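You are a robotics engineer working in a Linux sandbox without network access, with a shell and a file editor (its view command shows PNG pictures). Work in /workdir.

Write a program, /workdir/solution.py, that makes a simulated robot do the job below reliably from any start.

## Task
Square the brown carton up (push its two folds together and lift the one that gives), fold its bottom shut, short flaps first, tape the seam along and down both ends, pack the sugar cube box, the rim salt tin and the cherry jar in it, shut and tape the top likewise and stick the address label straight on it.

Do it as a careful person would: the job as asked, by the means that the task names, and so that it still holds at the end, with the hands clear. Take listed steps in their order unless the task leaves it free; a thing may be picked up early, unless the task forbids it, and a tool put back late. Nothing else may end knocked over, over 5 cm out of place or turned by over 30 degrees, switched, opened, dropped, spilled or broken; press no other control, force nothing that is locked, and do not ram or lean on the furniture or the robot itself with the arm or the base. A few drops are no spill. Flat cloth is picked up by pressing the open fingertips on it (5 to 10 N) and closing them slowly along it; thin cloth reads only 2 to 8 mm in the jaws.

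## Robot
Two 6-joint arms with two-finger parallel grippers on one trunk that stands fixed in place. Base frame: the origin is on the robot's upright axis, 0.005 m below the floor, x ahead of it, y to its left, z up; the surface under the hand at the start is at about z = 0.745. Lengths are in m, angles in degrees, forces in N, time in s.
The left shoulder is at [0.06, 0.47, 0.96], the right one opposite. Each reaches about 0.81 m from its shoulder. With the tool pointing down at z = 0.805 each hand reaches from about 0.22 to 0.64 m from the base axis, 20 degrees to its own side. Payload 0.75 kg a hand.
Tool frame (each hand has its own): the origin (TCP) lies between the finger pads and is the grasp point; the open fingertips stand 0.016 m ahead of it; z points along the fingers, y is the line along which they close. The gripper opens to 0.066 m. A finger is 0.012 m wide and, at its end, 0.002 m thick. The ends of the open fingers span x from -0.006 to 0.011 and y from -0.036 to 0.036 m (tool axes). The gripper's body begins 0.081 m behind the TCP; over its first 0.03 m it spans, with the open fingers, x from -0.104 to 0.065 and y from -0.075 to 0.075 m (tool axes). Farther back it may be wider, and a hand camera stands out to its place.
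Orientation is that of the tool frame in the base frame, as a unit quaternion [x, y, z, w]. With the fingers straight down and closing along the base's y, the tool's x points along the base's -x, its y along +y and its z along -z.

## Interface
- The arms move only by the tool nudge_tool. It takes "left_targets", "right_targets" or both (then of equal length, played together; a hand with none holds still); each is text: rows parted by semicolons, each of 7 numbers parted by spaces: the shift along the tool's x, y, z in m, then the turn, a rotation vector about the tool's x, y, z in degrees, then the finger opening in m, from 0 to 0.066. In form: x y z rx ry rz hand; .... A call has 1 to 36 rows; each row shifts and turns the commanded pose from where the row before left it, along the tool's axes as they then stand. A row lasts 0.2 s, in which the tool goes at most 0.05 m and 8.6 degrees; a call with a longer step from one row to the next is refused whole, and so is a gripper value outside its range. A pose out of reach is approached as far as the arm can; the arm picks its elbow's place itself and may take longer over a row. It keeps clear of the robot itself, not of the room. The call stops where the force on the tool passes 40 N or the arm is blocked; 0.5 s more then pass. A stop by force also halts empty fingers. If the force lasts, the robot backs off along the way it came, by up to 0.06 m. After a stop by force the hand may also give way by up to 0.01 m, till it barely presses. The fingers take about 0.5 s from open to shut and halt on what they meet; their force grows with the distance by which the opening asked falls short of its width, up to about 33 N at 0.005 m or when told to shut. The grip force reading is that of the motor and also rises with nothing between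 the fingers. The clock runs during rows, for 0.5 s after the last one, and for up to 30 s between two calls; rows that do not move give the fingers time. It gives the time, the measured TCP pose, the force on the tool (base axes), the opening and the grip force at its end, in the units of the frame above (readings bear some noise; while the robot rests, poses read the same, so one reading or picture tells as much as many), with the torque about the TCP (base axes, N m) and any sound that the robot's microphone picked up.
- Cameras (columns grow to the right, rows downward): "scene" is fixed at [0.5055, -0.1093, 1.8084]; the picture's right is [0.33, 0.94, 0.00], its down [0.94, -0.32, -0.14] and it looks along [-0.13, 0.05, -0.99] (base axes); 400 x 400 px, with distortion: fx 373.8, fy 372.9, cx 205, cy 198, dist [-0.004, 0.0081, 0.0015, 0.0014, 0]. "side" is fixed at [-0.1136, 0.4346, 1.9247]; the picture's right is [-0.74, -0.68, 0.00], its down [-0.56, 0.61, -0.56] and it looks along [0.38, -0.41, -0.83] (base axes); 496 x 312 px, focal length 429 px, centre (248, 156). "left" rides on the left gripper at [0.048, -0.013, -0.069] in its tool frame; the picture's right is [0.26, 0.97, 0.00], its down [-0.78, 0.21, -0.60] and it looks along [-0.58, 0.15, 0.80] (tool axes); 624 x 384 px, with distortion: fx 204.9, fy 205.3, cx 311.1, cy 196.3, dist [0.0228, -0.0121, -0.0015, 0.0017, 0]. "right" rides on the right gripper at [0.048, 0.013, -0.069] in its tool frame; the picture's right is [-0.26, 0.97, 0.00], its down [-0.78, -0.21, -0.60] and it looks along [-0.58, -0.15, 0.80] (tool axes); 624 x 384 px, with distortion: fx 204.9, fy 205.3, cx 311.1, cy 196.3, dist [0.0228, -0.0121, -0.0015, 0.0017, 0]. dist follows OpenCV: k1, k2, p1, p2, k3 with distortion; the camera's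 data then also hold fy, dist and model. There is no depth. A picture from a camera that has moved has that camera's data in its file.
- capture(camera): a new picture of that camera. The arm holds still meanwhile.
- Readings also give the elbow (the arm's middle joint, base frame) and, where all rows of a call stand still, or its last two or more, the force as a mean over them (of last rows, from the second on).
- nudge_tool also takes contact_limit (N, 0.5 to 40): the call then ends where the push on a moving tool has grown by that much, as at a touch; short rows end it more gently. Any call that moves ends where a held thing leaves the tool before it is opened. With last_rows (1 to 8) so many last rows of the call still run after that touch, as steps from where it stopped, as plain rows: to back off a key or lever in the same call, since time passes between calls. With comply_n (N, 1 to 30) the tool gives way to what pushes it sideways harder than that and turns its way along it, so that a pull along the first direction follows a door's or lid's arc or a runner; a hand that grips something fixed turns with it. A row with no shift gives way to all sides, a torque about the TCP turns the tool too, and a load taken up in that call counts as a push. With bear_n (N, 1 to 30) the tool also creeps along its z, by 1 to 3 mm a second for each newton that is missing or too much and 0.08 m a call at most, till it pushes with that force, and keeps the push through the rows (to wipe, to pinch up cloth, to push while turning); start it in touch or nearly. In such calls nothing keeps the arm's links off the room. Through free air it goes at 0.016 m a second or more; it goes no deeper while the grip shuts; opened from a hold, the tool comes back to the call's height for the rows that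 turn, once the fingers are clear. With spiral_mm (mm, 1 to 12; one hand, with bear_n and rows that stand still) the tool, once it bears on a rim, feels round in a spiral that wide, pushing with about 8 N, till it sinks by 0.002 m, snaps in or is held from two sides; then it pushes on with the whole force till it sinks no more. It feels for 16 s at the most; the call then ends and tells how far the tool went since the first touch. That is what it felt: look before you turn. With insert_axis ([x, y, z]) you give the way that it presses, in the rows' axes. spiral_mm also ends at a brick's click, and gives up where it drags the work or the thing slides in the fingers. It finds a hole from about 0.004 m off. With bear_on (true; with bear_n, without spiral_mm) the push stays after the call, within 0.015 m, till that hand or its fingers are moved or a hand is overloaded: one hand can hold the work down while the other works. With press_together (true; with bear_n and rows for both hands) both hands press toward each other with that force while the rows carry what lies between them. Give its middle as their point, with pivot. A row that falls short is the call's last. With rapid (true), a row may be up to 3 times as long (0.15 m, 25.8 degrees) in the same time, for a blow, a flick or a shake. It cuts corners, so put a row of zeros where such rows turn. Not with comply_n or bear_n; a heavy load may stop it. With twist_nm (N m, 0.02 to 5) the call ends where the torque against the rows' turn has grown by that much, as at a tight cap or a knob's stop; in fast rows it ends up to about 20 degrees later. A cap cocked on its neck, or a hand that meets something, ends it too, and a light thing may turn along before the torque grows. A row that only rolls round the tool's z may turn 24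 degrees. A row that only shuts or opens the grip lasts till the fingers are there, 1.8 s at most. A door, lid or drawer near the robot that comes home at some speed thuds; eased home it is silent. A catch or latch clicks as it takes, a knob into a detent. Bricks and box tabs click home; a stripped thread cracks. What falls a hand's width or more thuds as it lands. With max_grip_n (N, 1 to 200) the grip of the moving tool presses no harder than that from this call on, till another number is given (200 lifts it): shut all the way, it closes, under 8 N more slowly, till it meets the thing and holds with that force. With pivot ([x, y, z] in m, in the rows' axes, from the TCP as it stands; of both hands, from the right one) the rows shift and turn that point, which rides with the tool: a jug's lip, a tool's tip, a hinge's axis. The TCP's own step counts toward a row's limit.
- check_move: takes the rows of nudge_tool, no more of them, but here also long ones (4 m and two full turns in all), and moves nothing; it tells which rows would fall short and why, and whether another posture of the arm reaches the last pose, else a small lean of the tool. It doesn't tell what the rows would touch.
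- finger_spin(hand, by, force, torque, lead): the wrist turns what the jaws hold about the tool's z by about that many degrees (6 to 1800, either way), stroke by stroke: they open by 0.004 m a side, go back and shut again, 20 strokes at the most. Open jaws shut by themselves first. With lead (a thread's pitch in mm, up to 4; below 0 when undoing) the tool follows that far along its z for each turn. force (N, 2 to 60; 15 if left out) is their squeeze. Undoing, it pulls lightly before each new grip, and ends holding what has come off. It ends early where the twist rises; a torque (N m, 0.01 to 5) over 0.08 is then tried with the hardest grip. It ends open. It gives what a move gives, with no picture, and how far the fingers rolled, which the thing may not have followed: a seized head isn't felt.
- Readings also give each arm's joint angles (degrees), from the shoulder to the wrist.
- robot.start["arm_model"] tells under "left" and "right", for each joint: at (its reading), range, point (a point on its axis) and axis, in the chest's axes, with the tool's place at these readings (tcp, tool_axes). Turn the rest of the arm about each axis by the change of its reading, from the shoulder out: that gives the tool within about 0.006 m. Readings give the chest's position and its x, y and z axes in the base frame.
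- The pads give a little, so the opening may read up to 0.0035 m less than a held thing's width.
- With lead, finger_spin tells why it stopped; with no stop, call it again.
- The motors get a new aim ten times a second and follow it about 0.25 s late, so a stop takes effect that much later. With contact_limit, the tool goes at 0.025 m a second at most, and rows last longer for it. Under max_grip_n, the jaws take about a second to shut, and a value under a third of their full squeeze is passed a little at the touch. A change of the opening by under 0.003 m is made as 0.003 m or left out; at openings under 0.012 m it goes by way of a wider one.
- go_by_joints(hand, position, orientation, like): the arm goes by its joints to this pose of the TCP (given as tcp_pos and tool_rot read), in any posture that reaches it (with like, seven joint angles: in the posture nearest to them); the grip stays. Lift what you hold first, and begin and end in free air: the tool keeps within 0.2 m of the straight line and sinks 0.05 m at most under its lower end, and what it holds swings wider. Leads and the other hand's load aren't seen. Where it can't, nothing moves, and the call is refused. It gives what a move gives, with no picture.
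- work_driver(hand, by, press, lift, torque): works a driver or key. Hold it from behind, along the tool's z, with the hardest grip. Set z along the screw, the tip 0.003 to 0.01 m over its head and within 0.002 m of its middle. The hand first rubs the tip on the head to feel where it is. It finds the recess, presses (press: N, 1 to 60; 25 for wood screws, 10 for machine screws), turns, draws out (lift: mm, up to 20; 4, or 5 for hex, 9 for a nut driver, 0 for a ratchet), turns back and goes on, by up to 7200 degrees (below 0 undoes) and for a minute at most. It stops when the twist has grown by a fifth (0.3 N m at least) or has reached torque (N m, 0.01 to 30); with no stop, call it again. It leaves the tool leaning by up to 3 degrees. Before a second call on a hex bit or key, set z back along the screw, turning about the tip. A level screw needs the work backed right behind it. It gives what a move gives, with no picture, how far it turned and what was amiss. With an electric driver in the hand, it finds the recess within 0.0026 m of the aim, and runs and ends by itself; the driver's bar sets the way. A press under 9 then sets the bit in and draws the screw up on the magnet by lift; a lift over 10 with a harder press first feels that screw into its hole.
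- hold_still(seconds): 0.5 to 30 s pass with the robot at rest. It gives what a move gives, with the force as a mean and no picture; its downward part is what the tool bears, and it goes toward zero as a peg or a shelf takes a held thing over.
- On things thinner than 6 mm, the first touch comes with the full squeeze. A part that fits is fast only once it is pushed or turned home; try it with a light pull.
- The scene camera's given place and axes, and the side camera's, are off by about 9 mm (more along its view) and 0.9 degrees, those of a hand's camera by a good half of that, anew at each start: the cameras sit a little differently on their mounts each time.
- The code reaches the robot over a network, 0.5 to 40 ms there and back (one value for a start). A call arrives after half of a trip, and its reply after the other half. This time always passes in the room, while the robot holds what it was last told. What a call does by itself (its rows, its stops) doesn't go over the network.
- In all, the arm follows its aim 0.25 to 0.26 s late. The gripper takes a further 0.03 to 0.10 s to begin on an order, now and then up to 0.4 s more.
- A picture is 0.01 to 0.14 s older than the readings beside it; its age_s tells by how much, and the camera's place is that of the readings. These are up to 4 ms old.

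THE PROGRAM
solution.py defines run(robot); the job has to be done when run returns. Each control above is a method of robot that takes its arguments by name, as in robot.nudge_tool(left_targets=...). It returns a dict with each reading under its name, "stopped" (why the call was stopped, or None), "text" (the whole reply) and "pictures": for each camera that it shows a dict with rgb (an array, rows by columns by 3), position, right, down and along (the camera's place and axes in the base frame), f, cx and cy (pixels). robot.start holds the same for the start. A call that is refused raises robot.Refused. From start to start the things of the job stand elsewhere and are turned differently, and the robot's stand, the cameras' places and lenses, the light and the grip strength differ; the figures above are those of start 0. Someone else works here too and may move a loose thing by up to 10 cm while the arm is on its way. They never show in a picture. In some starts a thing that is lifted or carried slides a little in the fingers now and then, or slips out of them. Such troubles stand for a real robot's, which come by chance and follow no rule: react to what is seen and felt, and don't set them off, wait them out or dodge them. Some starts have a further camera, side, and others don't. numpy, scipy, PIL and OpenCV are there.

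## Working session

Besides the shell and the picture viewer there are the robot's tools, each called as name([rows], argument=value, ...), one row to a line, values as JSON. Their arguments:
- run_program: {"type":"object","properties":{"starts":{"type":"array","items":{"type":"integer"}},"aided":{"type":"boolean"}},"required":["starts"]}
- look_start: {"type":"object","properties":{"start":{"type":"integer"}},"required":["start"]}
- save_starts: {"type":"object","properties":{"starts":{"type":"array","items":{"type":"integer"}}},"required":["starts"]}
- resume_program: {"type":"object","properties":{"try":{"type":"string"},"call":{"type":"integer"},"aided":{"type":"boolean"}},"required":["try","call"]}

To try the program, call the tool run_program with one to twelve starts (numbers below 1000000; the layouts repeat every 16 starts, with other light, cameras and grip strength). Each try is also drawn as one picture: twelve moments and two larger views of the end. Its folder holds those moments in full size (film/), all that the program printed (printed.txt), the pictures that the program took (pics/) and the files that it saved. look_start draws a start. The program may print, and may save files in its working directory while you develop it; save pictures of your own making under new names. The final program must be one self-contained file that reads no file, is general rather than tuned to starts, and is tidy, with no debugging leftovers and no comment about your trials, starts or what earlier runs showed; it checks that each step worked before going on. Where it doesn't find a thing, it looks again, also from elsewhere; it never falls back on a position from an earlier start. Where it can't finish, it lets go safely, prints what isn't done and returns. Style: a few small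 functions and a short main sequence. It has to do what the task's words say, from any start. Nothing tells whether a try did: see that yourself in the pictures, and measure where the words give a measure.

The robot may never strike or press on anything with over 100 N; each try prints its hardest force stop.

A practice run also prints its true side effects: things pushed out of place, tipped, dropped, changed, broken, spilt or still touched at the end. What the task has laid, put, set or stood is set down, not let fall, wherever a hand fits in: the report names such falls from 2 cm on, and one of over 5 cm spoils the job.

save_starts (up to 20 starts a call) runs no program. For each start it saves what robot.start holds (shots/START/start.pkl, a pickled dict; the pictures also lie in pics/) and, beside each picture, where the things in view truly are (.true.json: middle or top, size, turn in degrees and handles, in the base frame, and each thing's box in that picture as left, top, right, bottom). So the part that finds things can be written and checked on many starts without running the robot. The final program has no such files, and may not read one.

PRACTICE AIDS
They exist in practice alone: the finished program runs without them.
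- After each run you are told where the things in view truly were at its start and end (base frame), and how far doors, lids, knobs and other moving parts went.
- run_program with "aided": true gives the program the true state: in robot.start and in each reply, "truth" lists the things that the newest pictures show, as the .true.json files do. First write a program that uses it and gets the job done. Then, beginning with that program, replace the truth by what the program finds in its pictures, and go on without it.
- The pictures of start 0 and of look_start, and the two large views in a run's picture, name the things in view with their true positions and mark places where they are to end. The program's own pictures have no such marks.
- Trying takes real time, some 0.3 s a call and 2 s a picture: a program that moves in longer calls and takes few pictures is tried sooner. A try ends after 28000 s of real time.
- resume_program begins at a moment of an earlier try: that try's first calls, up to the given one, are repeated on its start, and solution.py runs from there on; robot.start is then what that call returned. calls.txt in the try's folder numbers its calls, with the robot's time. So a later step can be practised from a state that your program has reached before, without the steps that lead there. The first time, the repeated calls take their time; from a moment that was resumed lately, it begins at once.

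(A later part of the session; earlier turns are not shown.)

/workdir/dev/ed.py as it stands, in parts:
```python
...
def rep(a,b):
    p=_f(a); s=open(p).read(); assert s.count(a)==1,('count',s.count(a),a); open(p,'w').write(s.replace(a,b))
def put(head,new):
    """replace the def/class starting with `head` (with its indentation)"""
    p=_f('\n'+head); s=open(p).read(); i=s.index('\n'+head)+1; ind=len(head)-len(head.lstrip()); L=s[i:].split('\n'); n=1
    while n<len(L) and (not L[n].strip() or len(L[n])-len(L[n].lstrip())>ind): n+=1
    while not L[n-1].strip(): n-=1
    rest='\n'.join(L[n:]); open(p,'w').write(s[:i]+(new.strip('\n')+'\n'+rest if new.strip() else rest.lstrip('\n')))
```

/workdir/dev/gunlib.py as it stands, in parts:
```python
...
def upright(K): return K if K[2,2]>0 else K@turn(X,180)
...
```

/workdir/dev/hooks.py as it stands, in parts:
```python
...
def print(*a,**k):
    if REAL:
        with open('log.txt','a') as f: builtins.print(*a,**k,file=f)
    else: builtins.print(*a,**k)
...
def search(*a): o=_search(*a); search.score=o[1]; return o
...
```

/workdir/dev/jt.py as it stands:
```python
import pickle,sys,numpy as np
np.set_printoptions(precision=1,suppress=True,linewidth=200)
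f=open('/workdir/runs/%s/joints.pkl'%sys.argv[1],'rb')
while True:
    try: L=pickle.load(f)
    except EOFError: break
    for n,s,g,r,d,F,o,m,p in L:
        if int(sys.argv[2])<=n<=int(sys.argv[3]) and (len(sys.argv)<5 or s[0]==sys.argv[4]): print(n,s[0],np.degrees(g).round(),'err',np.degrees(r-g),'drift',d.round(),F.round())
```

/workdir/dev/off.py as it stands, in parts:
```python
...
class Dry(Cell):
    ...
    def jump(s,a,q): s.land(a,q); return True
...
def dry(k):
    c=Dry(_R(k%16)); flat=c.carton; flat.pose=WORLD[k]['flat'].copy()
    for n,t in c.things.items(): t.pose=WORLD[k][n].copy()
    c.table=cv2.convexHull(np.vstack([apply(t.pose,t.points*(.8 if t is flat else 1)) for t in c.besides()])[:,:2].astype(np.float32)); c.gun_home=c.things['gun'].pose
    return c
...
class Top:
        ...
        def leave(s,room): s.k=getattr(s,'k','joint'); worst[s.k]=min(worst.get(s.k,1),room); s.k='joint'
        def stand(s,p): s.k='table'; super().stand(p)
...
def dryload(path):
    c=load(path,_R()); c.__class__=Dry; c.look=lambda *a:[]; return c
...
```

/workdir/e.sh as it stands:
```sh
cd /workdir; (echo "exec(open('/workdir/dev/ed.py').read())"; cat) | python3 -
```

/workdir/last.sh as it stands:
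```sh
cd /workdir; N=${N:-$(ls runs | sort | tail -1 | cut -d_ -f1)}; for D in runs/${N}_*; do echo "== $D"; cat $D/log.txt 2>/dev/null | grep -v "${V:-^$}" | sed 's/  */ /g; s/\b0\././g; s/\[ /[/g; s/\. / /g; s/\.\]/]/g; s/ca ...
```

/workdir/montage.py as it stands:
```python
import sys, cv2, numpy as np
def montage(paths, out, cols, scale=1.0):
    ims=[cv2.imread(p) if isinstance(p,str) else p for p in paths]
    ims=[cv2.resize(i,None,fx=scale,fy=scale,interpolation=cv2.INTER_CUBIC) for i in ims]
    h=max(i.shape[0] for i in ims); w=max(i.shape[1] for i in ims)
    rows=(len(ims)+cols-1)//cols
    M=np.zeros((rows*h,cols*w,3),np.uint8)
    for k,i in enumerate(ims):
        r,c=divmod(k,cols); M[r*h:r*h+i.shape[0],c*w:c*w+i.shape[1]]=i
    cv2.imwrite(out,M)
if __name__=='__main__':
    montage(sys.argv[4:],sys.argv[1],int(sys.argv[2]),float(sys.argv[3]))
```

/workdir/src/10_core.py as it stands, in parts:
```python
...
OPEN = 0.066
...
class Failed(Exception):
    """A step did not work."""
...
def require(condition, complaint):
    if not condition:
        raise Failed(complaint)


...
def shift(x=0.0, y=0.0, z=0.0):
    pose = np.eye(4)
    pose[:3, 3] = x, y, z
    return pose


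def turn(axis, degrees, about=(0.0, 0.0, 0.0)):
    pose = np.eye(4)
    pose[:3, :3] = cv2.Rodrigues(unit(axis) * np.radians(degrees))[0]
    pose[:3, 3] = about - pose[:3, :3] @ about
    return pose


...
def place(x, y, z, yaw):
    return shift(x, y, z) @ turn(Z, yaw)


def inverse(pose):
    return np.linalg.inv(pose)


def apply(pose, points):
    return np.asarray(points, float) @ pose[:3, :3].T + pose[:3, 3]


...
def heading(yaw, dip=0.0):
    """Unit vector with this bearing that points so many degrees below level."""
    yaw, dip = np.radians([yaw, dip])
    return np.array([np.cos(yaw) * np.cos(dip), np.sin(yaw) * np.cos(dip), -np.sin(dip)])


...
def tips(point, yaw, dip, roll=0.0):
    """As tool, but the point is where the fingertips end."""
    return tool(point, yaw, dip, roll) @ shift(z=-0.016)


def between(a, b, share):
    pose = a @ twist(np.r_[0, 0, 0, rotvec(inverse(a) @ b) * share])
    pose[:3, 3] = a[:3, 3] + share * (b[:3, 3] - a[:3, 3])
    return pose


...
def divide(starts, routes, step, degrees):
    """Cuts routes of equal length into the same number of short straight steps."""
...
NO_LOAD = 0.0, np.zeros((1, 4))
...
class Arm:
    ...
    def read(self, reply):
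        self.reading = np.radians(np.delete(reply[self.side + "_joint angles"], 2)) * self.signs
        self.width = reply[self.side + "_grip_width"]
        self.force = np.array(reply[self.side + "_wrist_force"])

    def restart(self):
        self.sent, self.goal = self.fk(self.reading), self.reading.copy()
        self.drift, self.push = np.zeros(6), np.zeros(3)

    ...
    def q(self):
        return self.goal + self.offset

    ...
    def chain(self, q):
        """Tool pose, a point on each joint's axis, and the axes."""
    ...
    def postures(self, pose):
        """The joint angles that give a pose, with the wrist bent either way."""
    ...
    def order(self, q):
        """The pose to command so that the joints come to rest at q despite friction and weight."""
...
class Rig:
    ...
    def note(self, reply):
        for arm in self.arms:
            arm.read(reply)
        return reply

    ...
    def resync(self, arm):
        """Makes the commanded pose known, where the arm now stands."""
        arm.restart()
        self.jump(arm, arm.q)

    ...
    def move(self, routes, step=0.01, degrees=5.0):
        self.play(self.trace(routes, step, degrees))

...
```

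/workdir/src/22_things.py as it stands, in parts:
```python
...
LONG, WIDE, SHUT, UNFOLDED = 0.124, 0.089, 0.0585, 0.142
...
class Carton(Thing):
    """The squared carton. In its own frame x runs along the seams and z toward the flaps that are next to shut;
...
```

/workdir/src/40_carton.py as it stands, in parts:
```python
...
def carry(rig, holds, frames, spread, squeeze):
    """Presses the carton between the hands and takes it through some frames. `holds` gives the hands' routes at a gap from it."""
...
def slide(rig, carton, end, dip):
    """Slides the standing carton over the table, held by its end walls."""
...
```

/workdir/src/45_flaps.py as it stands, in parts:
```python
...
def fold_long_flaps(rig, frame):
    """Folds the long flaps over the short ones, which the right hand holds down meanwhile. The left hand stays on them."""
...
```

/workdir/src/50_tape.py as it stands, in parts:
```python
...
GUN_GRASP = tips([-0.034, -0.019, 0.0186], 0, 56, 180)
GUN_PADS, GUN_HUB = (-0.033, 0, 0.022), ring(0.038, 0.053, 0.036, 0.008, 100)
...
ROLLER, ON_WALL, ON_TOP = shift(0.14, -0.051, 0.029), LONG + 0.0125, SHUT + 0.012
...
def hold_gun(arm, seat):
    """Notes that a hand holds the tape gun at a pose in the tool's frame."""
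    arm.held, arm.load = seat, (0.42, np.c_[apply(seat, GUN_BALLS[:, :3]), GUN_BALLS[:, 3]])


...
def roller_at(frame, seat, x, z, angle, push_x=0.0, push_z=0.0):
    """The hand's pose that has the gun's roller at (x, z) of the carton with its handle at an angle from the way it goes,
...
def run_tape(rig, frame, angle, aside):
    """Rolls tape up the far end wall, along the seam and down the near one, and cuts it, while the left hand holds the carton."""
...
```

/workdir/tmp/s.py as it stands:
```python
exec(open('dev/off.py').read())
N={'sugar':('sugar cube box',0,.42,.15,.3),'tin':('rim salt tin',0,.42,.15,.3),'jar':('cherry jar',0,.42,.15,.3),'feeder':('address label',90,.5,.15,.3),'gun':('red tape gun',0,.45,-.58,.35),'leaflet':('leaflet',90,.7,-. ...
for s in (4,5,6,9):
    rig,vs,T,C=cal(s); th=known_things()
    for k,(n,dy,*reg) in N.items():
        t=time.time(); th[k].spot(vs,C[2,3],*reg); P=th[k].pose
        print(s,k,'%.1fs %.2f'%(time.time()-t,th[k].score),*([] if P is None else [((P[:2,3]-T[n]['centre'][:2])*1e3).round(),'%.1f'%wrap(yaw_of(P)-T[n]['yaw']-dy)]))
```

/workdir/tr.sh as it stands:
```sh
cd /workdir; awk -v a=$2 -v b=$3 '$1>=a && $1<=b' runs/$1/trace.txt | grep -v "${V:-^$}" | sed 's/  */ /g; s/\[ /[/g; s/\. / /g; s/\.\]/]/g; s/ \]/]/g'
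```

run_program(starts=[2,1], aided=true)

```text
start 2: the program ran to its end; ended at 1653 s after 981 calls; force stops 0; side effects: none; picture: runs/099_start2/film.png
truly, at the start (base frame, m): brown carton middle [0.353, -0.16, 0.743], turned -89.0 degrees; sugar cube box middle [0.475, 0.249, 0.759], turned -107.0 degrees; brown carton inside top [0.304, -0.162, 0.83], turned -89.0 degrees; rim salt tin middle [0.427, 0.068, 0.759], turned 107.0 degrees; cherry jar middle [0.583, 0.188, 0.772], turned 15.0 degrees; address label middle [0.606, 0.046, 0.817], turned -130.0 degrees; brown carton left wall middle [0.352, -0.125, 0.75], turned to 2.0 degrees (shut 90.0, open 0.0); brown carton front top flap middle [0.452, -0.158, 0.743], turned to 0.0 degrees (shut 90.0, open 0.0); brown carton left top flap middle [0.447, -0.123, 0.75], turned to 0.0 degrees (shut 90.0, open 0.0); brown carton back wall middle [0.357, -0.33, 0.753], turned to 178.0 degrees (shut 90.0, open 0.0); brown carton back top flap middle [0.456, -0.328, 0.753], turned to 0.0 degrees (shut 90.0, open 0.0); brown carton left bottom flap middle [0.257, -0.128, 0.75], turned to 0.0 degrees (shut 90.0, open 0.0); brown carton front bottom flap middle [0.254, -0.163, 0.743], turned to 0.0 degrees (shut 90.0, open 0.0); brown carton back bottom flap middle [0.258, -0.333, 0.753], turned to 0.0 degrees (shut 90.0, open 0.0); label feeder middle [0.626, 0.029, 0.779], turned -130.0 degrees; red tape gun middle [0.537, -0.555, 0.771], turned -7.0 degrees
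truly, at the end (base frame, m): brown carton middle [0.419, -0.167, 0.799], turned -49.0 degrees; sugar cube box middle [0.351, -0.222, 0.766], turned 131.0 degrees; brown carton inside top [0.353, -0.224, 0.749], turned -49.0 degrees; rim salt tin middle [0.299, -0.155, 0.766], turned -153.0 degrees; cherry jar middle [0.408, -0.286, 0.779], turned -35.0 degrees; address label middle [0.606, 0.046, 0.817], turned -130.0 degrees; brown carton back top flap middle [0.284, -0.275, 0.898], turned to 0.6 degrees (shut 90.0, open 0.0); brown carton right top flap middle [0.408, -0.285, 0.874], turned to 57.9 degrees (shut 90.0, open 0.0); brown carton back wall middle [0.283, -0.276, 0.799], turned to 88.0 degrees (shut 90.0, open 0.0); brown carton right wall middle [0.431, -0.314, 0.799], turned to 92.0 degrees (shut 90.0, open 0.0); brown carton left top flap middle [0.294, -0.156, 0.876], turned to 54.3 degrees (shut 90.0, open 0.0); brown carton front top flap middle [0.419, -0.167, 0.898], turned to 0.4 degrees (shut 90.0, open 0.0)
truly, parts that move: brown carton left wall turns from 90 (shut) to 0 (open) degrees: 2 at the start, 2 to 135 on the way, 92 at the end; brown carton front top flap turns from 90 (shut) to 0 (open) degrees: 0 at the start, -1.1 to 0.8 on the way, 0.4 at the end; brown carton left top flap turns from 90 (shut) to 0 (open) degrees: 0 at the start, -0.1 to 105.9 on the way, 54.3 at the end; brown carton back wall turns from 90 (shut) to 0 (open) degrees: 178 at the start, 45 to 178 on the way, 88 at the end; brown carton back top flap turns from 90 (shut) to 0 (open) degrees: 0 at the start, 0 to 1.5 on the way, 0.6 at the end; brown carton left bottom flap turns from 90 (shut) to 0 (open) degrees: 0 at the start, 0 to 104.8 on the way,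 89.7 at the end; brown carton front bottom flap turns from 90 (shut) to 0 (open) degrees: 0 at the start, -1.2 to 90.3 on the way, 90 at the end; brown carton back bottom flap turns from 90 (shut) to 0 (open) degrees: 0 at the start, -1.5 to 90.3 on the way, 90 at the end

start 1: the program ran to its end; ended at 636 s after 348 calls; force stops 2, the hardest at 40 N; side effects: none; picture: runs/099_start1/film.png
truly, at the start (base frame, m): brown carton middle [0.339, -0.181, 0.737], turned -87.0 degrees; sugar cube box middle [0.223, 0.058, 0.752], turned -87.0 degrees; brown carton inside top [0.29, -0.184, 0.824], turned -87.0 degrees; rim salt tin middle [0.376, 0.214, 0.752], turned -84.0 degrees; cherry jar middle [0.233, 0.195, 0.765], turned 18.0 degrees; address label middle [0.431, 0.098, 0.811], turned -87.0 degrees; label feeder middle [0.457, 0.1, 0.773], turned -87.0 degrees; brown carton left wall middle [0.338, -0.146, 0.744], turned to 2.0 degrees (shut 90.0, open 0.0); brown carton left bottom flap middle [0.243, -0.151, 0.744], turned to 0.0 degrees (shut 90.0, open 0.0); brown carton front bottom flap middle [0.24, -0.186, 0.737], turned to 0.0 degrees (shut 90.0, open 0.0); brown carton left top flap middle [0.432, -0.142, 0.744], turned to 0.0 degrees (shut 90.0, open 0.0); brown carton front top flap middle [0.438, -0.177, 0.737], turned to 0.0 degrees (shut 90.0, open 0.0); brown carton back wall middle [0.347, -0.351, 0.747], turned to 178.0 degrees (shut 90.0, open 0.0); brown carton back bottom flap middle [0.249, -0.356, 0.747], turned to 0.0 degrees (shut 90.0, open 0.0); brown carton back top flap middle [0.446, -0.346, 0.747], turned to 0.0 degrees (shut 90.0, open 0.0)
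truly, at the end (base frame, m): brown carton middle [0.28, -0.198, 0.877], turned -30.0 degrees; sugar cube box middle [0.223, 0.058, 0.752], turned -87.0 degrees; brown carton inside top [0.323, -0.123, 0.926], turned -30.0 degrees; rim salt tin middle [0.376, 0.214, 0.752], turned -84.0 degrees; cherry jar middle [0.233, 0.195, 0.765], turned 18.0 degrees; address label middle [0.431, 0.098, 0.811], turned -87.0 degrees; brown carton front bottom flap middle [0.295, -0.171, 0.963], turned to 45.5 degrees (shut 90.0, open 0.0); brown carton right bottom flap middle [0.388, -0.161, 0.93], turned to 88.7 degrees (shut 90.0, open 0.0); brown carton right wall middle [0.426, -0.181, 0.877], turned to 91.9 degrees (shut 90.0, open 0.0)
truly, parts that move: brown carton left wall turns from 90 (shut) to 0 (open) degrees: 2 at the start, 2 to 135 on the way, 91.9 at the end; brown carton left bottom flap turns from 90 (shut) to 0 (open) degrees: 0 at the start, 0 to 106.3 on the way, 88.8 at the end; brown carton front bottom flap turns from 90 (shut) to 0 (open) degrees: 0 at the start, -0.2 to 90.3 on the way, 45.5 at the end; brown carton left top flap turns from 90 (shut) to 0 (open) degrees: 0 at the start, 0 to 0 on the way, 0 at the end; brown carton front top flap turns from 90 (shut) to 0 (open) degrees: 0 at the start, 0 to 1.7 on the way, 0.8 at the end; brown carton back wall turns from 90 (shut) to 0 (open) degrees: 178 at the start, 45 to 178 on the way, 88.1 at the end; brown carton back bottom flap turns from 90 (shut) to 0 (open) degrees: 0 at the start, -0.6 to 90.3 on the way, 52.9 at the end; brown carton back top flap turns from 90 (shut) to 0 (open) degrees: 0 at the start, -0.2 to 0.6 on the way, 0.2 at the end
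```

```bash
cd /workdir; cat > lg.sh <<'E'
# lg.sh RUN from to : log between call numbers
cd /workdir; python3 - "$@" <<'P'
import sys,re,glob,os
r=glob.glob('runs/'+sys.argv[1].replace('_','_start'))[0]; a=int(sys.argv[2]) if len(sys.argv)>2 else 0; b=int(sys.argv[3]) if len(sys.argv)>3 else 99999; n=0
for l in open(r+'/log.txt'):
    m=re.search(r'(?:#|@ )(\d+)',l)
    if m: n=int(m[1])
    if not a<=n<=b or (os.environ.get('G') and not re.search(os.environ['G'],l)): continue
    l=re.sub(r' +',' ',l.strip()); l=re.sub(r'\b0\.','.',l).replace('[ ','[').replace('. ',' ').replace('.]',']').replace('carton(','(')
    l=re.sub(r'SAVED (\S+) @ \d+ (t \d+).*',r'=\1 \2',l); l=re.sub(r' \d+:(rip|snap)\S*','',l)
    if l: print(l[:int(os.environ.get('W',230))])
P
E
G='FAILED|SAVED|Stopped|nudge' W=200 sh lg.sh 099_2 | tr '\n' '|'; echo; echo; sh lg.sh 099_1 38 300
```

```text
spot carton .79 (.339 -.163 -0) [-14 -3] -1; spot box .83 (.480 .255 -107) [5 6] 0; spot tin .93 (.431 .073 0) [4 5] ; spot jar .80 (.584 .195 0) [1 7] ; spot feeder .83 (.611 .052 -40) [5 6] 0; spot |=square_up89 t 152|=stand_on_end118 t 205|=crease153 t 272|?close 0s [(.383 -.180 -39)] room 15;=place_for_taping181 t 313|=shut221 t 377|=tape277 t 513|=turn_upright338 t 613|FAILED the right arm does not reach ['pack_all', 'pack', 'perform', 'move_good', 'move', 'trace']|=fail365 t 664|=pack_all484 t 910|=crease501 t 949|FAILED the carton does not slide ['place_for_taping', 'bring_carton']|=fail648 t 1167|FAILED the carton does not slide ['place_for_taping', 'bring_carton']|=fail811 t 1404|FAILED the carton does not slide ['place_for_taping', 'bring_carton']|=fail969 t 1641|Stopped because the carton does not slide Not done: fold the top shut, tape the top, stick the label on, put the tape gun back.|

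#46 LOC (.343 -.180 3) moved (-.000 -.000 0) skew 0 hits [253] err [-4 -1 -1] yaw .0 th 2 fl 0 ? 0 0 | 0 ? 0 0
?open_flat 0s [(.343 -.180 3) .025 .06] room 12; touch l .3 touch r -.6#70 gave .0114 l[13 7 ] r[5 -8 3] err [-2 14 -1] yaw .0 th 30 fl 0 0 0 0 | 0 ? 0 0
#74 raised l[2 3 -4] r[3 - 2] err [-9 -45 -1] yaw .0 th 113 fl 0 0 ? 0 | 0 0 0 0
#78 alone r[3 2 -1] err [-9 -47 -1] yaw .0 th 115 fl ? 0 ? 0 | 0 0 0 0
#80 bent r[1 -1 2] err [-9 -49 -1] yaw -1.0 th 135 fl ? 0 0 0 | 0 0 0 0
#90 LOC (.340 -.241 -88) moved (.009 -.006 -1) skew 9 hits [180, 41] err [2 -2 -3] yaw .4 roll 90 tilt -.0 th 80 fl 0 0 ? 0 | 0 0 ? 0
=square_up90 t 150
?stand_it_up 2s [(.340 -.241 -88) (.380 -.180 -82) [.012 .03] .02] room 7;#106 gap -.0030 roll 90 th 90 l[-125 9 26] f27 r[123 -12 27 122 54 27] f21 lag 5
#109 carried roll -0 th 89 l[-124 16 27] f18 r[124 -8 31 125 58 31] f14 lag 7
#119 LOC (.381 -.183 -81) moved (.003 .000 1) skew 3 hits [238, 150] err [- -6 -1] yaw -.3 roll 0 tilt .0 th 88 fl 0 0 0 0 | 0 0 0 ?
=stand_on_end119 t 206
?room_to_crease 0s [(.381 -.183 -81)] room 15; plan crease_short_flaps 0s room 15 [(.381 -.183 -81) 30 90]
#125 crease l[-1 4 3] r[5 2 2] err [4 -9 -1] yaw 1.8 roll -0 tilt -.0 th 88 fl 24 25 0 0 | 0 0 ? 0
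#136 LOC (.377 -.184 -77) moved (.001 -.004 3) skew 4 hits [222] err [-1 -6 -1] yaw -.6 roll 0 tilt .0 th 87 fl 9 9 0 0 | 0 0 0 ?
?room_to_crease 0s [(.377 -.184 -77)] room 15; plan crease_short_flaps 0s room 15 [(.377 -.184 -77) 110 0]
#142 crease l[2 -1 11] r[3 1 1] err [3 -7 -1] yaw .2 roll -0 tilt -.0 th 88 fl 106 108 0 0 | 0 0 ? 0
#153 LOC (.377 -.188 -77) moved (.003 -.001 1) skew 3 hits [229] err [- -7 -1] yaw -.5 roll 0 tilt .0 th 88 fl 54 56 0 0 | 0 0 0 ?
=crease153 t 276
?work_on_the_carton 0s [(.380 -.180 -42)] room 13; plan slide 0s room 15 [(.377 -.188 -77) (.380 -.180 -42) 15]
#169 gap -.0030 roll 0 th 87 l[-124 6 32] f23 r[130 -39 30 132 27 30] f17 lag 7
#171 carried roll 0 th 87 l[-123 4 30] f17 r[132 -38 32 135 27 32] f19 lag 9
#181 LOC (.385 -.180 -40) moved (.003 .004 2) skew 3 hits [215] err [-3 -6 -1] yaw -.1 roll 0 tilt .0 th 87 fl 54 56 0 0 | 0 ? 0 0
?close 0s [(.385 -.180 -40)] room 12;=place_for_taping181 t 320
#187 pinch .0026 l[ - -1] err [-4 -3 -1] yaw -.8 roll -0 tilt .1 th 87 fl 54 56 0 0 | 0 ? ? 0
#192 wedge r[-2 - 4] err [-4 -2 -1] yaw -.6 roll -0 tilt -.1 th 88 fl 70 76 0 0 | ? 0 0 0
#194 wedge r[-1 -1 3] err [-3 -3 -1] yaw -.4 roll -0 tilt -.0 th 88 fl 91 97 0 0 | ? 0 0 0
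#196 roll l[ 2 2] err [-3 -3 -1] yaw -.7 roll 0 tilt -.0 th 88 fl 91 97 0 36 | ? 0 0 0
#198 out l[ 1 2] err [-3 -4 -1] yaw -.7 roll 0 tilt .1 th 88 fl 83 88 0 36 | 0 ? 1 0
#205 front l[2 4 2] r[-3 2 6] err [8 6 -1] yaw 2.3 roll 0 tilt .0 th 92 fl 89 89 83 66 | 0 0 0 ?
#221 LOC (.398 -.176 -37) moved (.008 .011 2) skew -4 hits [132] err [- -7 -1] yaw .3 roll 0 tilt .1 th 92 fl 89 89 90 90 | 0 ? 1 0
=shut221 t 384
?take_gun 0s no; plan move_it_away 0s room 15 [(.414 -.612 11)]
plan remove 0s room 15 [shove_gun gun(.384 -.612 11) (.414 -.612 11) 0]
spot gun .79 (.387 -.614 13) [8 2] 0
spot gun .96 (.410 -.615 12) [2 2] 0
#242 gun hits 54 believed [2 - 17] -20.2 true [-4 -3 16] in -1.2 out -21.1 w 21.8
plan run_tape 0s room 4 [(.398 -.176 -37) 118 0]
#249 gun hits 46 believed [1 - 17] -20.1 true [3 -4 21] in -1.1 out -20.3 w 21.8
#253 nudge_tool stopped in row 16 (right hand): the force on the tool passed its limit at 40 N (the readings are from after the stop); the commanded pose is now the measured one
FAILED a move was cut short ['tape', 'perform', 'run_tape', 'move', 'play', 'play']
#255 err [-1 -7 -1] yaw .1 roll 0 tilt .1 th 92 fl 89 89 87 88 | 0 ? 1 0
=fail255 t 448
#273 LOC (.399 -.177 -37) moved (.002 -.000 0) skew -3 hits [126] err [-2 -7 -1] yaw .1 roll 0 tilt .0 th 92 fl 89 89 86 88 | 0 ? 1 0
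?take_gun 0s [gun(.410 -.615 12)] room 15; spot gun .96 (.412 -.618 12) [2 1] 0
#284 gun hits 56 believed [1 - 15] -20.9 true [-4 -3 15] in -1.0 out -20.9 w 21.8
plan run_tape 0s room 0 [(.399 -.177 -37) 118 0]
#291 gun hits 48 believed [1 - 15] -20.8 true [1 -2 19] in -.9 out -21.2 w 21.8
#297 far l[1 -2 7] r[7 -1 4] err [-49 -4 -1] yaw 1.2 roll 0 tilt .1 th 90 fl 89 89 84 87 | 0 ? 0 ?
#298 gun believed [1 - 15] -20.8 true [2 -2 20] in 1.4 out -21.1 w 22.0
```

```bash
cd /workdir && for r in 099_start2 099_start1; do grep -o "SAVED.*" runs/$r/log.txt | sed -n '1p;7p;$p'; ls -l --time-style=full-iso runs/$r/*.pkl | awk '{print substr($7,1,8)}' | sort | sed -n '1p;$p'; done; sh lg.sh 099_1 298 | cut -c1-200; sh tr.sh 099_start1 250 254; sh tr.sh 099_start1 292 305;  G='gap|carried|LOC|slide' sh lg.sh 099_2 500 600
```

```text
SAVED survey37 @ 37 t 45 real 69
SAVED tape277 @ 277 t 513 real 671
SAVED fail969 @ 969 t 1641 real 2050
05:01:03
05:34:13
SAVED survey37 @ 37 t 45 real 70
SAVED fail255 @ 255 t 448 real 592
SAVED fail338 @ 338 t 621 real 861
05:01:03
05:14:28
#298 gun believed [1 - 15] -20.8 true [2 -2 20] in 1.4 out -21.1 w 22.0
#305 nudge_tool stopped in row 12 (right hand): the force on the tool passed its limit at 40 N (the readings are from after the stop); the commanded pose is now the measured one
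FAILED a move was cut short ['tape', 'perform', 'run_tape', 'move', 'play', 'play']
#307 err [-99 -3 3] yaw 7.6 roll -0 tilt 1.8 th 92 fl 89 88 45 63 | ? 0 ? 0
=fail307 t 560
#325 LOC (.327 -.118 -29) moved (-.093 .003 8) skew -1 hits [105] err [-4 -5 -1] yaw -.2 roll 0 tilt -.0 th 92 fl 88 88 45 52 | ? 0 0 0
?take_gun 0s [gun(.412 -.618 12)] room 15; spot gun .91 (.432 -.620 12) [2 2] 1
spot gun .46 (.435 -.619 12) [5 3] 1
FAILED the tape gun has been moved ['tape', 'take_gun', 'confirm']
#338 err [-4 -5 -1] yaw -.2 roll 0 tilt -.0 th 92 fl 88 88 45 52 | ? 0 0 0
=fail338 t 621
Stopped because the tape gun has been moved Not done: tape the bottom, pack the goods, fold the top shut, tape the top, stick the label on, put the tape gun back.
250 run_tape r[601 -330 1036] e[0.6 -2.7 -3.9] f[35 -2 2] w21.8
251 bear l[326 -134 951] e[0.4 -0.2 2.6] f[2 -3 19] w66.0
252 bear l[326 -134 951] e[-0.4 -0.7 2.4] f[5 -10 25] w66.0
254 run_tape l[325 -135 953] e[-0.5 -1.9 5] f[-1 2 2] w66.0 r[596 -333 1076] e[0.2 -0.2 0.2] f[-13 0 -12] w22.7
292 run_tape l[326 -136 955] e[-0.3 -2.2 6.9] f[-1 1 1] w66.0 r[602 -329 1036] e[1.8 -0 -4.6] f[35 0 2] w21.8
293 bear l[326 -136 955] e[-0.3 -2.2 6.9] f[-1 0 2] w66.0 r[602 -329 1036] e[1.8 -0 -4.6] f[35 -1 2] w21.8
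294 bear l[326 -136 955] e[-0.3 -2.2 6.9] f[-2 1 2] w66.0 r[602 -329 1036] e[1.8 -0 -4.6] f[35 0 2] w21.8
296 run_tape l[326 -136 955] e[-0.3 -2.2 6.9] f[-1 1 1] w66.0 r[452 -217 1130] e[5.1 -4.8 4] f[18 7 8] w22.0
299 bear l[326 -137 967] e[0.4 -3.8 18.3] f[3 -10 0] w66.0 r[452 -217 1130] e[5.2 -5.1 4] f[18 6 7] w22.0
300 bear l[327 -138 980] e[0.6 -4.8 31.6] f[2 -4 -4] w66.0 r[451 -217 1131] e[4.5 -4.5 4.8] f[16 6 7] w22.0
301 run_tape l[415 -98 1008] e[3.9 -4.2 61.4] f[1 0 5] w0.0
302 bear l[415 -97 981] e[3.6 -3.3 33.9] f[0 0 4] w0.0
303 bear l[415 -95 955] e[3.8 -1.9 8.2] f[3 -1 5] w0.0
#501 LOC (.380 -.188 -75) moved (-.001 .000 0) skew 2 hits [144] err [3 -9 -2] yaw -.1 roll 180 tilt .0 th 92 fl 89 89 90 90 | 54 58 0 0
?work_on_the_carton 2s [(.400 -.180 -52)] room 5; plan slide 0s room 15 [(.380 -.188 -75) (.400 -.180 -52) 35]
#518 gap -.0040 roll 180 th 92 l[-127 -12 -31] f23 r[129 24 -28 130 -42 -28] f17 lag 10
#520 carried roll -180 th 92 l[-122 -49 -32] f17 r[135 -20 -29 135 -86 -28] f9 lag 10
#530 LOC (.367 -.209 -52) moved (.003 -.044 0) skew 4 hits [103] err [-2 -8 -2] yaw -.6 roll -180 tilt -.0 th 92 fl 89 89 ? 90 | 54 58 0 0
?close 0s no; ?work_on_the_carton 2s [(.400 -.180 -52)] room 5; plan slide 0s room 15 [(.367 -.209 -52) (.400 -.180 -52) 50]
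#547 gap -.0040 roll -180 th 92 l[-124 -9 -32] f24 r[132 25 -29 133 -41 -29] f21 lag 10
#549 carried roll -180 th 92 l[-123 -55 -30] f18 r[133 -17 -28 134 -83 -28] f17 lag 10
#559 LOC (.355 -.196 -50) moved (-.015 -.045 2) skew -6 hits [82] err [15 -9 -2] yaw -.4 roll -180 tilt .0 th 92 fl 89 89 ? 90 | 54 58 0 0
?close 0s no; ?work_on_the_carton 2s [(.400 -.180 -52)] room 5; plan slide 0s room 12 [(.355 -.196 -50) (.400 -.180 -52) 50]
#577 gap -.0050 roll -180 th 92 l[-124 -7 -30] f27 r[132 28 -28 134 -37 -29] f22 lag 12
#579 carried roll -180 th 92 l[-122 -53 -26] f16 r[133 -16 -27 134 -82 -27] f17 lag 11
#589 LOC (.368 -.209 -51) moved (.003 -.043 1) skew 4 hits [105] err [-3 -8 -2] yaw -.0 roll -180 tilt .0 th 92 fl 89 89 ? 90 | 54 58 0 0
?close 0s no; ?work_on_the_carton 2s [(.400 -.180 -52)] room 5; plan slide 0s room 15 [(.368 -.209 -51) (.400 -.180 -52) 50]
```

```bash
cd /workdir && cat > tmp/q.py <<'E'
exec(open('dev/off.py').read())
c=dry(1); D=[]
for r in sorted(glob.glob('runs/09*/joints.pkl')):
    f=open(r,'rb')
    while True:
        try: D+=[(r[5:15],*x) for x in pickle.load(f)]
        except EOFError: break
rows=[]
for r,n,side,goal,reading,drift,force,off,load,push in D:
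    rows.append((np.degrees(reading[2]),np.degrees(abs(reading[4])),np.linalg.norm(force),np.linalg.norm(push),load,r,n,side[0]))
A=np.array([x[:5] for x in rows])
for lo,hi in zip((10,20,25,30,35,40,50,60,80),(20,25,30,35,40,50,60,80,180)):
    m=(A[:,0]>=lo)&(A[:,0]<hi)&(A[:,3]==0)
    if m.any(): print(lo,m.sum(),np.percentile(A[m,2],[50,90,100]).round())
print()
for lo,hi in zip((0,5,8,12,20),(5,8,12,20,30)):
    m=(A[:,1]>=lo)&(A[:,1]<hi)&(A[:,3]==0)
    if m.any(): print(lo,m.sum(),np.percentile(A[m,2],[50,90,100]).round())
for x in sorted(rows,key=lambda x:-x[2])[:22]: print(np.round(x[:5],1),*x[5:],end=' | ')
E
python3 tmp/q.py; sh lg.sh 099_2 222 484 | cut -c1-170
```

```text
10 4 [12. 15. 15.]
20 7 [25. 32. 32.]
30 7 [11. 22. 25.]
35 7 [14. 30. 33.]
40 27 [21. 31. 35.]
50 91 [12. 26. 28.]
60 412 [10. 25. 30.]
80 1497 [14. 20. 30.]

5 4 [8. 8. 8.]
8 11 [17. 20. 21.]
12 149 [10. 19. 23.]
20 278 [18. 25. 29.]
[46.2 91.9 35.2  0.   0.4] 099_start1 292 r | [48.5 90.7 35.1  0.   0.4] 099_start1 250 r | [103.4  54.4  33.4   6.    0. ] 099_start2 78 r | [39.4 71.9 33.3  0.   0.1] 099_start2 367 r | [47.7 91.6 32.9  0.   0.4] 091_start9 277 r | [ 24.5 100.7  32.4   0.    0.4] 099_start1 246 r | [ 24.5 100.7  31.7   0.    0.4] 099_start1 245 r | [91.1 40.7 30.2  0.   0. ] 091_start9 354 l | [98. 46. 30.  0.  0.] 095_start9 366 l | [61.8 95.7 29.7  0.   0. ] 099_start2 294 r | [98.1 46.1 29.6  0.   0. ] 095_start9 365 l | [62.1 95.4 29.5  0.   0. ] 099_start2 295 r | [78.4 28.8 29.4  0.   0. ] 099_start2 797 l | [98.1 45.9 29.1  0.   0. ] 096_start9 366 l | [41.6 43.9 29.   0.   0. ] 097_start9 515 l | [98.2 46.  28.9  0.   0. ] 096_start9 365 l | [62.9 92.6 28.7  0.   0. ] 094_start9 339 r | [93.4 62.4 28.4  8.   0. ] 097_start9 695 r | [92.7 64.1 28.3  8.   0. ] 097_start9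 668 r | [58.3 91.8 28.2  0.   0. ] 091_start9 328 r | [77.5 30.1 28.1  0.   0. ] 099_start2 954 l | [78.3 29.2 28.1  0.   0. ] 099_start2 739 l | #232 gun hits 46 believed [2 - 33] 1.4 true [-8 -9 31] in -1.2 out .2 w 21.7
plan run_tape 0s room 11 [(.393 -.181 -36) 118 0]
#238 gun hits 46 believed [1 - 33] .9 true [3 - 42] in -.5 out .8 w 21.7
#244 far l[-1 - 3] r[3 -3 10] err [-1 -7 -2] yaw -.7 roll 0 tilt .1 th 92 fl 90 90 90 90 | 0 ? 0 0
#245 gun believed [1 - 33] .9 true [ -2 41] in -.4 out 2.4 w 21.7
#254 near l[- 1 2] r[-6 -2 1] err [-1 -7 -2] yaw -.8 roll -0 tilt .0 th 92 fl 90 90 90 90 | 0 ? ? 1
#255 gun believed [1 - 33] .9 true [-2 -2 38] in -2.3 out 2.9 w 21.8
#262 cut err [-1 -8 -2] yaw -1.0 roll -0 tilt .1 th 92 fl 90 90 90 90 | 0 ? ? 0
#277 LOC (.396 -.182 -37) moved (.003 -.000 -1) skew -1 hits [213] err [-4 -7 -2] yaw -.5 roll -0 tilt .1 th 92 fl 90 90 90 90 | 0 ? 0 0
shows .96
=tape277 t 513
?work_on_the_carton 0s [(.380 -.180 -72)] room 15; plan slide 0s room 15 [(.396 -.182 -37) (.380 -.180 -72) 15]
#296 gap -.0060 roll -0 th 92 l[-120 6 35] f23 r[134 -13 31 132 53 31] f30 lag 12
#298 carried roll -0 th 92 l[-126 8 34] f20 r[130 -15 30 127 51 31] f18 lag 12
#308 LOC (.377 -.185 -75) moved (.004 -.004 -3) skew -2 hits [212] err [2 -8 -2] yaw .2 roll 0 tilt -.0 th 92 fl 89 89 90 90 | 0 0 0 ?
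?turn_it_over 0s [(.377 -.185 -75)] room 15; plan roll_over 0s room 15 [(.377 -.185 -75) (.377 -.185 -75) [.006 -.036] .02]
#325 gap -.0040 roll 0 th 92 l[-126 17 -31] f25 r[122 1 -35 123 22 -35] f21 lag 9
#328 carried roll 180 th 92 l[-127 2 -30] f15 r[122 -12 -33 121 10 -33] f13 lag 8
#338 LOC (.379 -.188 -75) moved (.003 .001 0) skew 2 hits [188] err [3 -8 -86] yaw -.3 roll 180 tilt .0 th 92 fl 89 89 90 90 | 0 0 0 1
shows .09
=turn_upright338 t 613
?move_good 0s no; plan move_it_away 1s room 12 [(.330 .090 90)]
plan remove 0s room 13 [move_good 0 box(.480 .255 -107) 0 90 (.330 .090 -90) .085]
spot box .84 (.482 .256 -109) [7 7] -2
#352 down box [4 -9 -1] yaw 0 w 49.0 65.9
#355 left box [4 -9 -1] yaw 0 w 60.1 65.9
plan move_good 0s room 12 [1 box(.330 .090 90) 0 76 (.379 -.189 -75) .23]
spot box .76 (.324 .090 -89) [3 4] 1
FAILED the right arm does not reach ['pack_all', 'pack', 'perform', 'move_good', 'move', 'trace']
#365 err [3 -8 -2] yaw -.3 roll -180 tilt -.1 th 92 fl 89 89 90 90 | 0 ? 0 1
=fail365 t 664
#388 LOC (.379 -.188 -75) moved (-.000 -.000 0) skew 1 hits [184] err [3 -8 -2] yaw -.3 roll -180 tilt -.0 th 92 fl 89 89 ? 90 | 0 0 0 1
?move_good 0s [1 box(.324 .090 -89) 180 76 (.379 -.189 105) .23] room 12; plan move_good 0s room 12 [1 box(.324 .090 -89) 180 76 (.379 -.189 105) .23]
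spot box .79 (.327 .089 -89) [2 4] 2
#403 down box [-2 8 -3] yaw -1 w 65.9 49.1
#406 left box [-2 8 -3] yaw -1 w 65.9 60.1
#415 LOC (.380 -.189 -75) moved (.002 .001 -0) skew 3 hits [199] err [2 -9 -2] yaw .2 roll -180 tilt -.0 th 92 fl 89 89 ? 90 | 0 0 0 1
?move_good 0s [1 tin(.431 .073 0) 30 53 (.360 -.111 75) .23] room 12; plan move_good 0s room 12 [1 tin(.431 .073 0) 30 53 (.360 -.111 75) .23]
spot tin .84 (.432 .073 0) [5 5]
#429 down tin [-7 1 -3] yaw 106 w 65.9 51.8
#432 left tin [-7 1 -3] yaw 106 w 65.9 63.8
#441 LOC (.381 -.188 -75) moved (-.001 .001 -0) skew 2 hits [187] err [3 -9 -2] yaw .2 roll -180 tilt -.0 th 92 fl 89 89 ? 90 | 0 0 0 1
?move_good 0s no; plan move_it_away 4s room 7 [(.360 .030 0)]
plan remove 0s room 7 [move_good 0 jar(.584 .195 0) 0 90 (.360 .030 0) .085]
spot jar .89 (.587 .194 0) [4 6]
#455 down jar [-7 -6 -1] yaw 15 w 48.4 63.8
#458 left jar [-7 -6 -1] yaw 15 w 60.5 63.8
plan move_good 0s room 12 [1 jar(.360 .030 0) 0 53 (.401 -.267 -75) .23]
spot jar .84 (.352 .028 0) [-1 4]
#472 down jar [ -7 -3] yaw 14 w 60.5 47.9
#475 left jar [ -7 -3] yaw 14 w 60.5 59.9
#484 LOC (.379 -.189 -75) moved (.001 -.001 0) skew 2 hits [194] err [2 -8 -2] yaw -.0 roll -180 tilt -.0 th 92 fl 89 89 ? 90 | 0 0 0 1
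=pack_all484 t 910
?room_to_crease 0s [(.379 -.189 -75)] room 15; plan crease_short_flaps 0s room 15 [(.379 -.189 -75) 110 0]
```

```bash
cd /workdir && cat > tmp/f.py <<'E'
exec(open('dev/off.py').read())
c=dry(1)
def data(r):
    f=open(r,'rb'); D=[]
    while True:
        try: D+=pickle.load(f)
        except EOFError: return D
for r in sys.argv[1:]:
  for arm in c.arms:
    D=[d for d in data('runs/%s/joints.pkl'%r) if d[1]==arm.side]
    J=[];S=[];F=[];E=[]
    for n,side,goal,reading,drift,force,off,load,push in D:
        pose,P,A=arm.chain(reading); J.append(np.r_[np.cross(A,pose[:3,3]-P).T,A.T]); S.append(drift); F.append(force); E.append(-push-9.81*load*Z)
    J,S,F,E=map(np.array,(J,S,F,E))
    def pred(p):
        tau=-S*p[:6]+np.einsum('nij,ni->nj',J[:,:3],E)
        return np.linalg.solve(J@J.transpose(0,2,1)+np.diag([p[6]**2]*3+[p[7]**2]*3),J@tau[...,None])[:,:3,0]
    o=least_squares(lambda p:(pred(p)-F).ravel(),[.5,2,2,.2,.2,.1,.03,.03],loss='soft_l1')
    print(r,arm.side,len(D),o.x,'res',np.percentile(np.linalg.norm(o.fun.reshape(-1,3),axis=1),[50,90]))
E
python3 tmp/f.py 099_start1 099_start2 097_start9; python3 dev/jt.py 099_start1 244 254 r;  python3 dev/jt.py 099_start2 234 244 r
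```

```text
099_start1 left 111 [0.15  2.356 1.884 0.057 0.25  0.133 0.    0.265] res [2.445 9.591]
099_start1 right 183 [0.206 2.051 1.883 0.001 0.298 0.094 0.038 0.   ] res [2.909 7.804]
099_start2 left 544 [0.163 2.866 1.882 0.263 0.259 0.225 0.027 0.18 ] res [2.651 7.02 ]
099_start2 right 588 [ 0.396  2.402  2.376  0.458 -0.035  0.17   0.018  0.256] res [3.145 6.284]
097_start9 left 105 [ 0.183  2.744  2.229  0.129  0.253 -0.104  0.044  0.185] res [2.838 9.771]
097_start9 right 155 [0.302 2.549 1.561 0.073 0.29  0.038 0.044 0.   ] res [ 4.008 12.083]
245 r [  6.  34.  23.  31. 101. -31.] err [-0.1 -1.2  1.7 -0.  -0.6 -0.9] drift [ 1.  1. -1. -1.  1. -1.] [-25.  -4. -19.]
246 r [  6.  34.  23.  31. 101. -31.] err [-0.1 -1.2  1.7 -0.  -0.6 -0.9] drift [ 1.  1. -1. -1.  1. -1.] [-25.  -3. -20.]
250 r [  1.  37.  49.  43.  90. -42.] err [-0.3  0.4 -0.  -0.1  0.2 -0.9] drift [ 1. -1.  1. -1. -1. -1.] [35. -2.  2.]
254 r [ -1.  43.  33.  49. 102. -38.] err [ 0.   0.  -0.1 -0.1  0.   0. ] drift [0. 0. 0. 0. 0. 0.] [-13.  -0. -12.]
234 r [  1.  15.  65.  48.  72. -48.] err [-0.3 -0.2  0.3  0.2  0.  -0.6] drift [ 1.  1. -1.  1.  1. -1.] [-22.  -0. -16.]
235 r [  1.  15.  65.  48.  72. -48.] err [-0.3 -0.2  0.3  0.2  0.  -0.6] drift [ 1.  1. -1.  1.  1. -1.] [-22.   0. -16.]
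239 r [ -3.  27.  75.  61.  72. -56.] err [-0.2  0.   0.7  0.1 -0.  -0.5] drift [ 1. -1.  1.  1. -1. -1.] [23. -2. -3.]
243 r [ 26. -11. 107.  31.  36. -48.] err [-0.6 -1.  -0.2  0.8 -0.2 -0.9] drift [ 1. -1.  1. -1. -1.  1.] [14.  3.  6.]
```

```bash
cd /workdir && sh e.sh <<'E'
put("    def play(self, paths, **options):\n        \"\"\"Runs", '''    def send(self, paths, **options):
        """Has the robot run joint paths together. False if it stops short."""
        rows = {arm: [] for arm in paths}
        for i in range(max(map(len, paths.values()))):
            goals = {arm: path[min(i, len(path) - 1)] for arm, path in paths.items()}
            swing = max(np.abs(q - arm.q).max() for arm, q in goals.items()) / np.radians(10)
            orders = {arm: arm.order(q) for arm, q in goals.items()}
            count = 1 + int(max(swing, *(max(np.divide(apart(arm.sent, orders[arm]), (0.049, 8.5))) for arm in paths)))
            for arm in paths:
                rows[arm] += arm.rows(orders[arm], count)
        for i in range(0, max(map(len, rows.values())), 36):
            targets = {arm.side + "_targets": ";".join(rows[arm][i:i + 36]) for arm in paths}
            reply = self.note(self.robot.nudge_tool(**targets, **options))
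            if reply["stopped"] or "out of reach" in reply["text"]:
                return False
        return True

    def play(self, paths, **options):
        """Runs joint paths together. After a stop, which the joints' friction alone can cause, it goes on from there."""
        for _ in range(3):
            if self.send(paths, **options):
                return
            for arm in self.arms:
                self.resync(arm)
            require(not any(arm.lost_load for arm in paths), "something has slipped out of the fingers")
            done = max(np.argmin(np.abs(np.subtract(path, arm.q)).sum(1)) for arm, path in paths.items())
            paths = {arm: path[min(done, len(path) - 1):] for arm, path in paths.items()}
        raise Failed("a move was cut short")
''')
put("    def resync(", '''    def resync(self, arm):
        """Makes the commanded pose known, where the arm now stands."""
        push = arm.push
        arm.restart()
        self.jump(arm, arm.q)
        if push.any():
            arm.push = push
            self.send({arm: [arm.q]})
''')
rep('''    def chain(self, q):''','''    @property
    def lost_load(self):
        return self.load is not NO_LOAD and self.width < self.grip + 0.005

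    def chain(self, q):''')
rep("if arm.load is not NO_LOAD and arm.width > arm.grip + 0.005:","if arm.load is not NO_LOAD and not arm.lost_load:")
rep('''        if score > 0.3:
            self.pose = pose
''','''        if score > 0.3:
            self.pose = pose if self.pose is None else alike(pose, self.pose)
''')
rep('''def apart(a, b):''','''def alike(pose, other):
    """A level pose, turned half round if that brings it nearer to another."""
    return pose @ turn(Z, 180 * (pose[:3, 0] @ other[:3, 0] < 0))


def apart(a, b):''')
rep("    end = end @ turn(Z, 180 * (end[:3, 0] @ thing.pose[:3, 0] < 0))","    end = alike(end, thing.pose)")
rep("def carry(rig, holds, frames, spread, squeeze):","def carry(rig, holds, frames, grips, squeeze):")
rep("left.grip, right.grip = 0.0, spread","left.grip, right.grip = grips")
rep("carry(rig, holds, frames, *(0.022, 0.0075) if SHUT in carton.ends else (OPEN, 0.0065))","carry(rig, holds, frames, *((0, 0.022), 0.0075) if SHUT in carton.ends else ((0, OPEN), 0.0065))")
put("def slide(rig", '''def slide(rig, carton, end, dip, aslant):
    """Slides the standing carton over the table, held by its end walls, or by two corners once it is upright."""
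    left, right = rig.arms
    route = [between(carton.pose, end, share) for share in np.linspace(0, 1, 5)]
    rig.stand(apply(end, carton.corners * 0.6))
    rig.fill(np.vstack([apply(pose, carton.points) for pose in route[1:]]))
    diagonal = turn(Z, -np.degrees(np.arctan2(WIDE, LONG)))

    def by_walls(frames, gap):
        return {left: [frame @ tips((-LONG - gap, 0, 0.03), 0, dip) for frame in frames],
                right: [frame @ tips((LONG + gap + 0.006, 0, 0.03), 0, 112) for frame in frames]}

    def by_corners(frames, gap):
        def astride(yaw, dip):
            return shift(-gap) @ inverse(diagonal) @ tips((-LONG, WIDE, 0.03) + OPEN / 2 * heading(yaw - 90), -yaw, dip)

        return {left: [frame @ astride(aslant, dip) for frame in frames], right: [frame @ turn(Z, 180) @ astride(45, 35) for frame in frames]}

    if carton.ends[0] == SHUT:
        carry(rig, by_corners, [pose @ carton.stance @ diagonal for pose in route], (OPEN, OPEN), 0.008)
    else:
        carry(rig, by_walls, [pose @ carton.stance for pose in route], (0, OPEN), 0.007)
''')
rep("return itertools.product([carton], [end], (15, 35, 50))","return [(carton, end, dip, aslant) for dip, aslant in ((15, 45), (35, 45), (30, 25), (45, 30))]")
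rep('''        fold_long_flaps(rig, carton.frame)
        hold_gun(rig.right, inverse(GUN_GRASP))
        run_tape(rig, carton.frame, 106, 15)
''','''        fold_long_flaps(rig, carton.frame)
        for droop in (21, 0):
            hold_gun(rig.right, inverse(GUN_GRASP) @ turn(Y, droop, GUN_PADS))
            run_tape(rig, carton.frame, 106, 15)
''')
rep('''    rig.move({right: route(onto)})
''','''    rig.move({right: route(onto)})
    rig.leave(0.1 * (right.goal[2] - PUSHING_ELBOW))
''')
rep("FRICTION = np","PUSHING_ELBOW = np.radians(52)\nFRICTION = np")
rep('''    def fill(self, points):
        """Tells''','''    def leave(self, room):
        """Tells a rehearsal of a margin."""

    def fill(self, points):
        """Tells''')
E
cat > tmp/q.py <<'E'
exec(open('dev/off.py').read())
c=dryload('099_start1/shut221')
for ends in (UNFOLDED,SHUT):
 for p in ((.398,-.176,-37),(.38,-.18,-42),(.36,-.18,-42),(.38,-.18,-52),(.4,-.18,-52)):
  k=Carton(place(*p[:2],.735,p[2]),0,ends,SHUT)
  print(ends,p,[[[tuple(np.degrees(q[[2,4]]).round().tolist()) for q in c.right.postures(roller_at(k.frame,inverse(GUN_GRASP)@turn(Y,d,GUN_PADS),ON_WALL,.012,a))][:1] for a in (118,106,100)] for d in (0,21)])
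E
python3 tmp/q.py
```

```text
0.142 (0.398, -0.176, -37) [[[(77.0, 69.0)], [(86.0, 60.0)], [(91.0, 54.0)]], [[(47.0, 91.0)], [(63.0, 79.0)], [(69.0, 73.0)]]]
0.142 (0.38, -0.18, -42) [[[(90.0, 65.0)], [(98.0, 55.0)], [(101.0, 50.0)]], [[(66.0, 83.0)], [(77.0, 73.0)], [(81.0, 68.0)]]]
0.142 (0.36, -0.18, -42) [[[(96.0, 64.0)], [(103.0, 55.0)], [(106.0, 49.0)]], [[(73.0, 81.0)], [(82.0, 71.0)], [(87.0, 66.0)]]]
0.142 (0.38, -0.18, -52) [[[(105.0, 57.0)], [(110.0, 47.0)], [(112.0, 41.0)]], [[(84.0, 74.0)], [(90.0, 65.0)], [(93.0, 61.0)]]]
0.142 (0.4, -0.18, -52) [[[(100.0, 57.0)], [(105.0, 47.0)], [(108.0, 41.0)]], [[(78.0, 75.0)], [(85.0, 66.0)], [(88.0, 62.0)]]]
0.0585 (0.398, -0.176, -37) [[[(84.0, 64.0)], [(95.0, 54.0)], [(100.0, 48.0)]], [[(61.0, 80.0)], [(76.0, 67.0)], [(82.0, 60.0)]]]
0.0585 (0.38, -0.18, -42) [[[(97.0, 60.0)], [(106.0, 49.0)], [(110.0, 44.0)]], [[(77.0, 73.0)], [(88.0, 61.0)], [(94.0, 55.0)]]]
0.0585 (0.36, -0.18, -42) [[[(102.0, 59.0)], [(111.0, 49.0)], [(115.0, 43.0)]], [[(84.0, 71.0)], [(94.0, 60.0)], [(99.0, 54.0)]]]
0.0585 (0.38, -0.18, -52) [[[(112.0, 53.0)], [(118.0, 41.0)], [(121.0, 35.0)]], [[(93.0, 64.0)], [(101.0, 53.0)], [(104.0, 48.0)]]]
0.0585 (0.4, -0.18, -52) [[[(107.0, 53.0)], [(114.0, 42.0)], [(117.0, 35.0)]], [[(88.0, 65.0)], [(96.0, 54.0)], [(100.0, 49.0)]]]
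```

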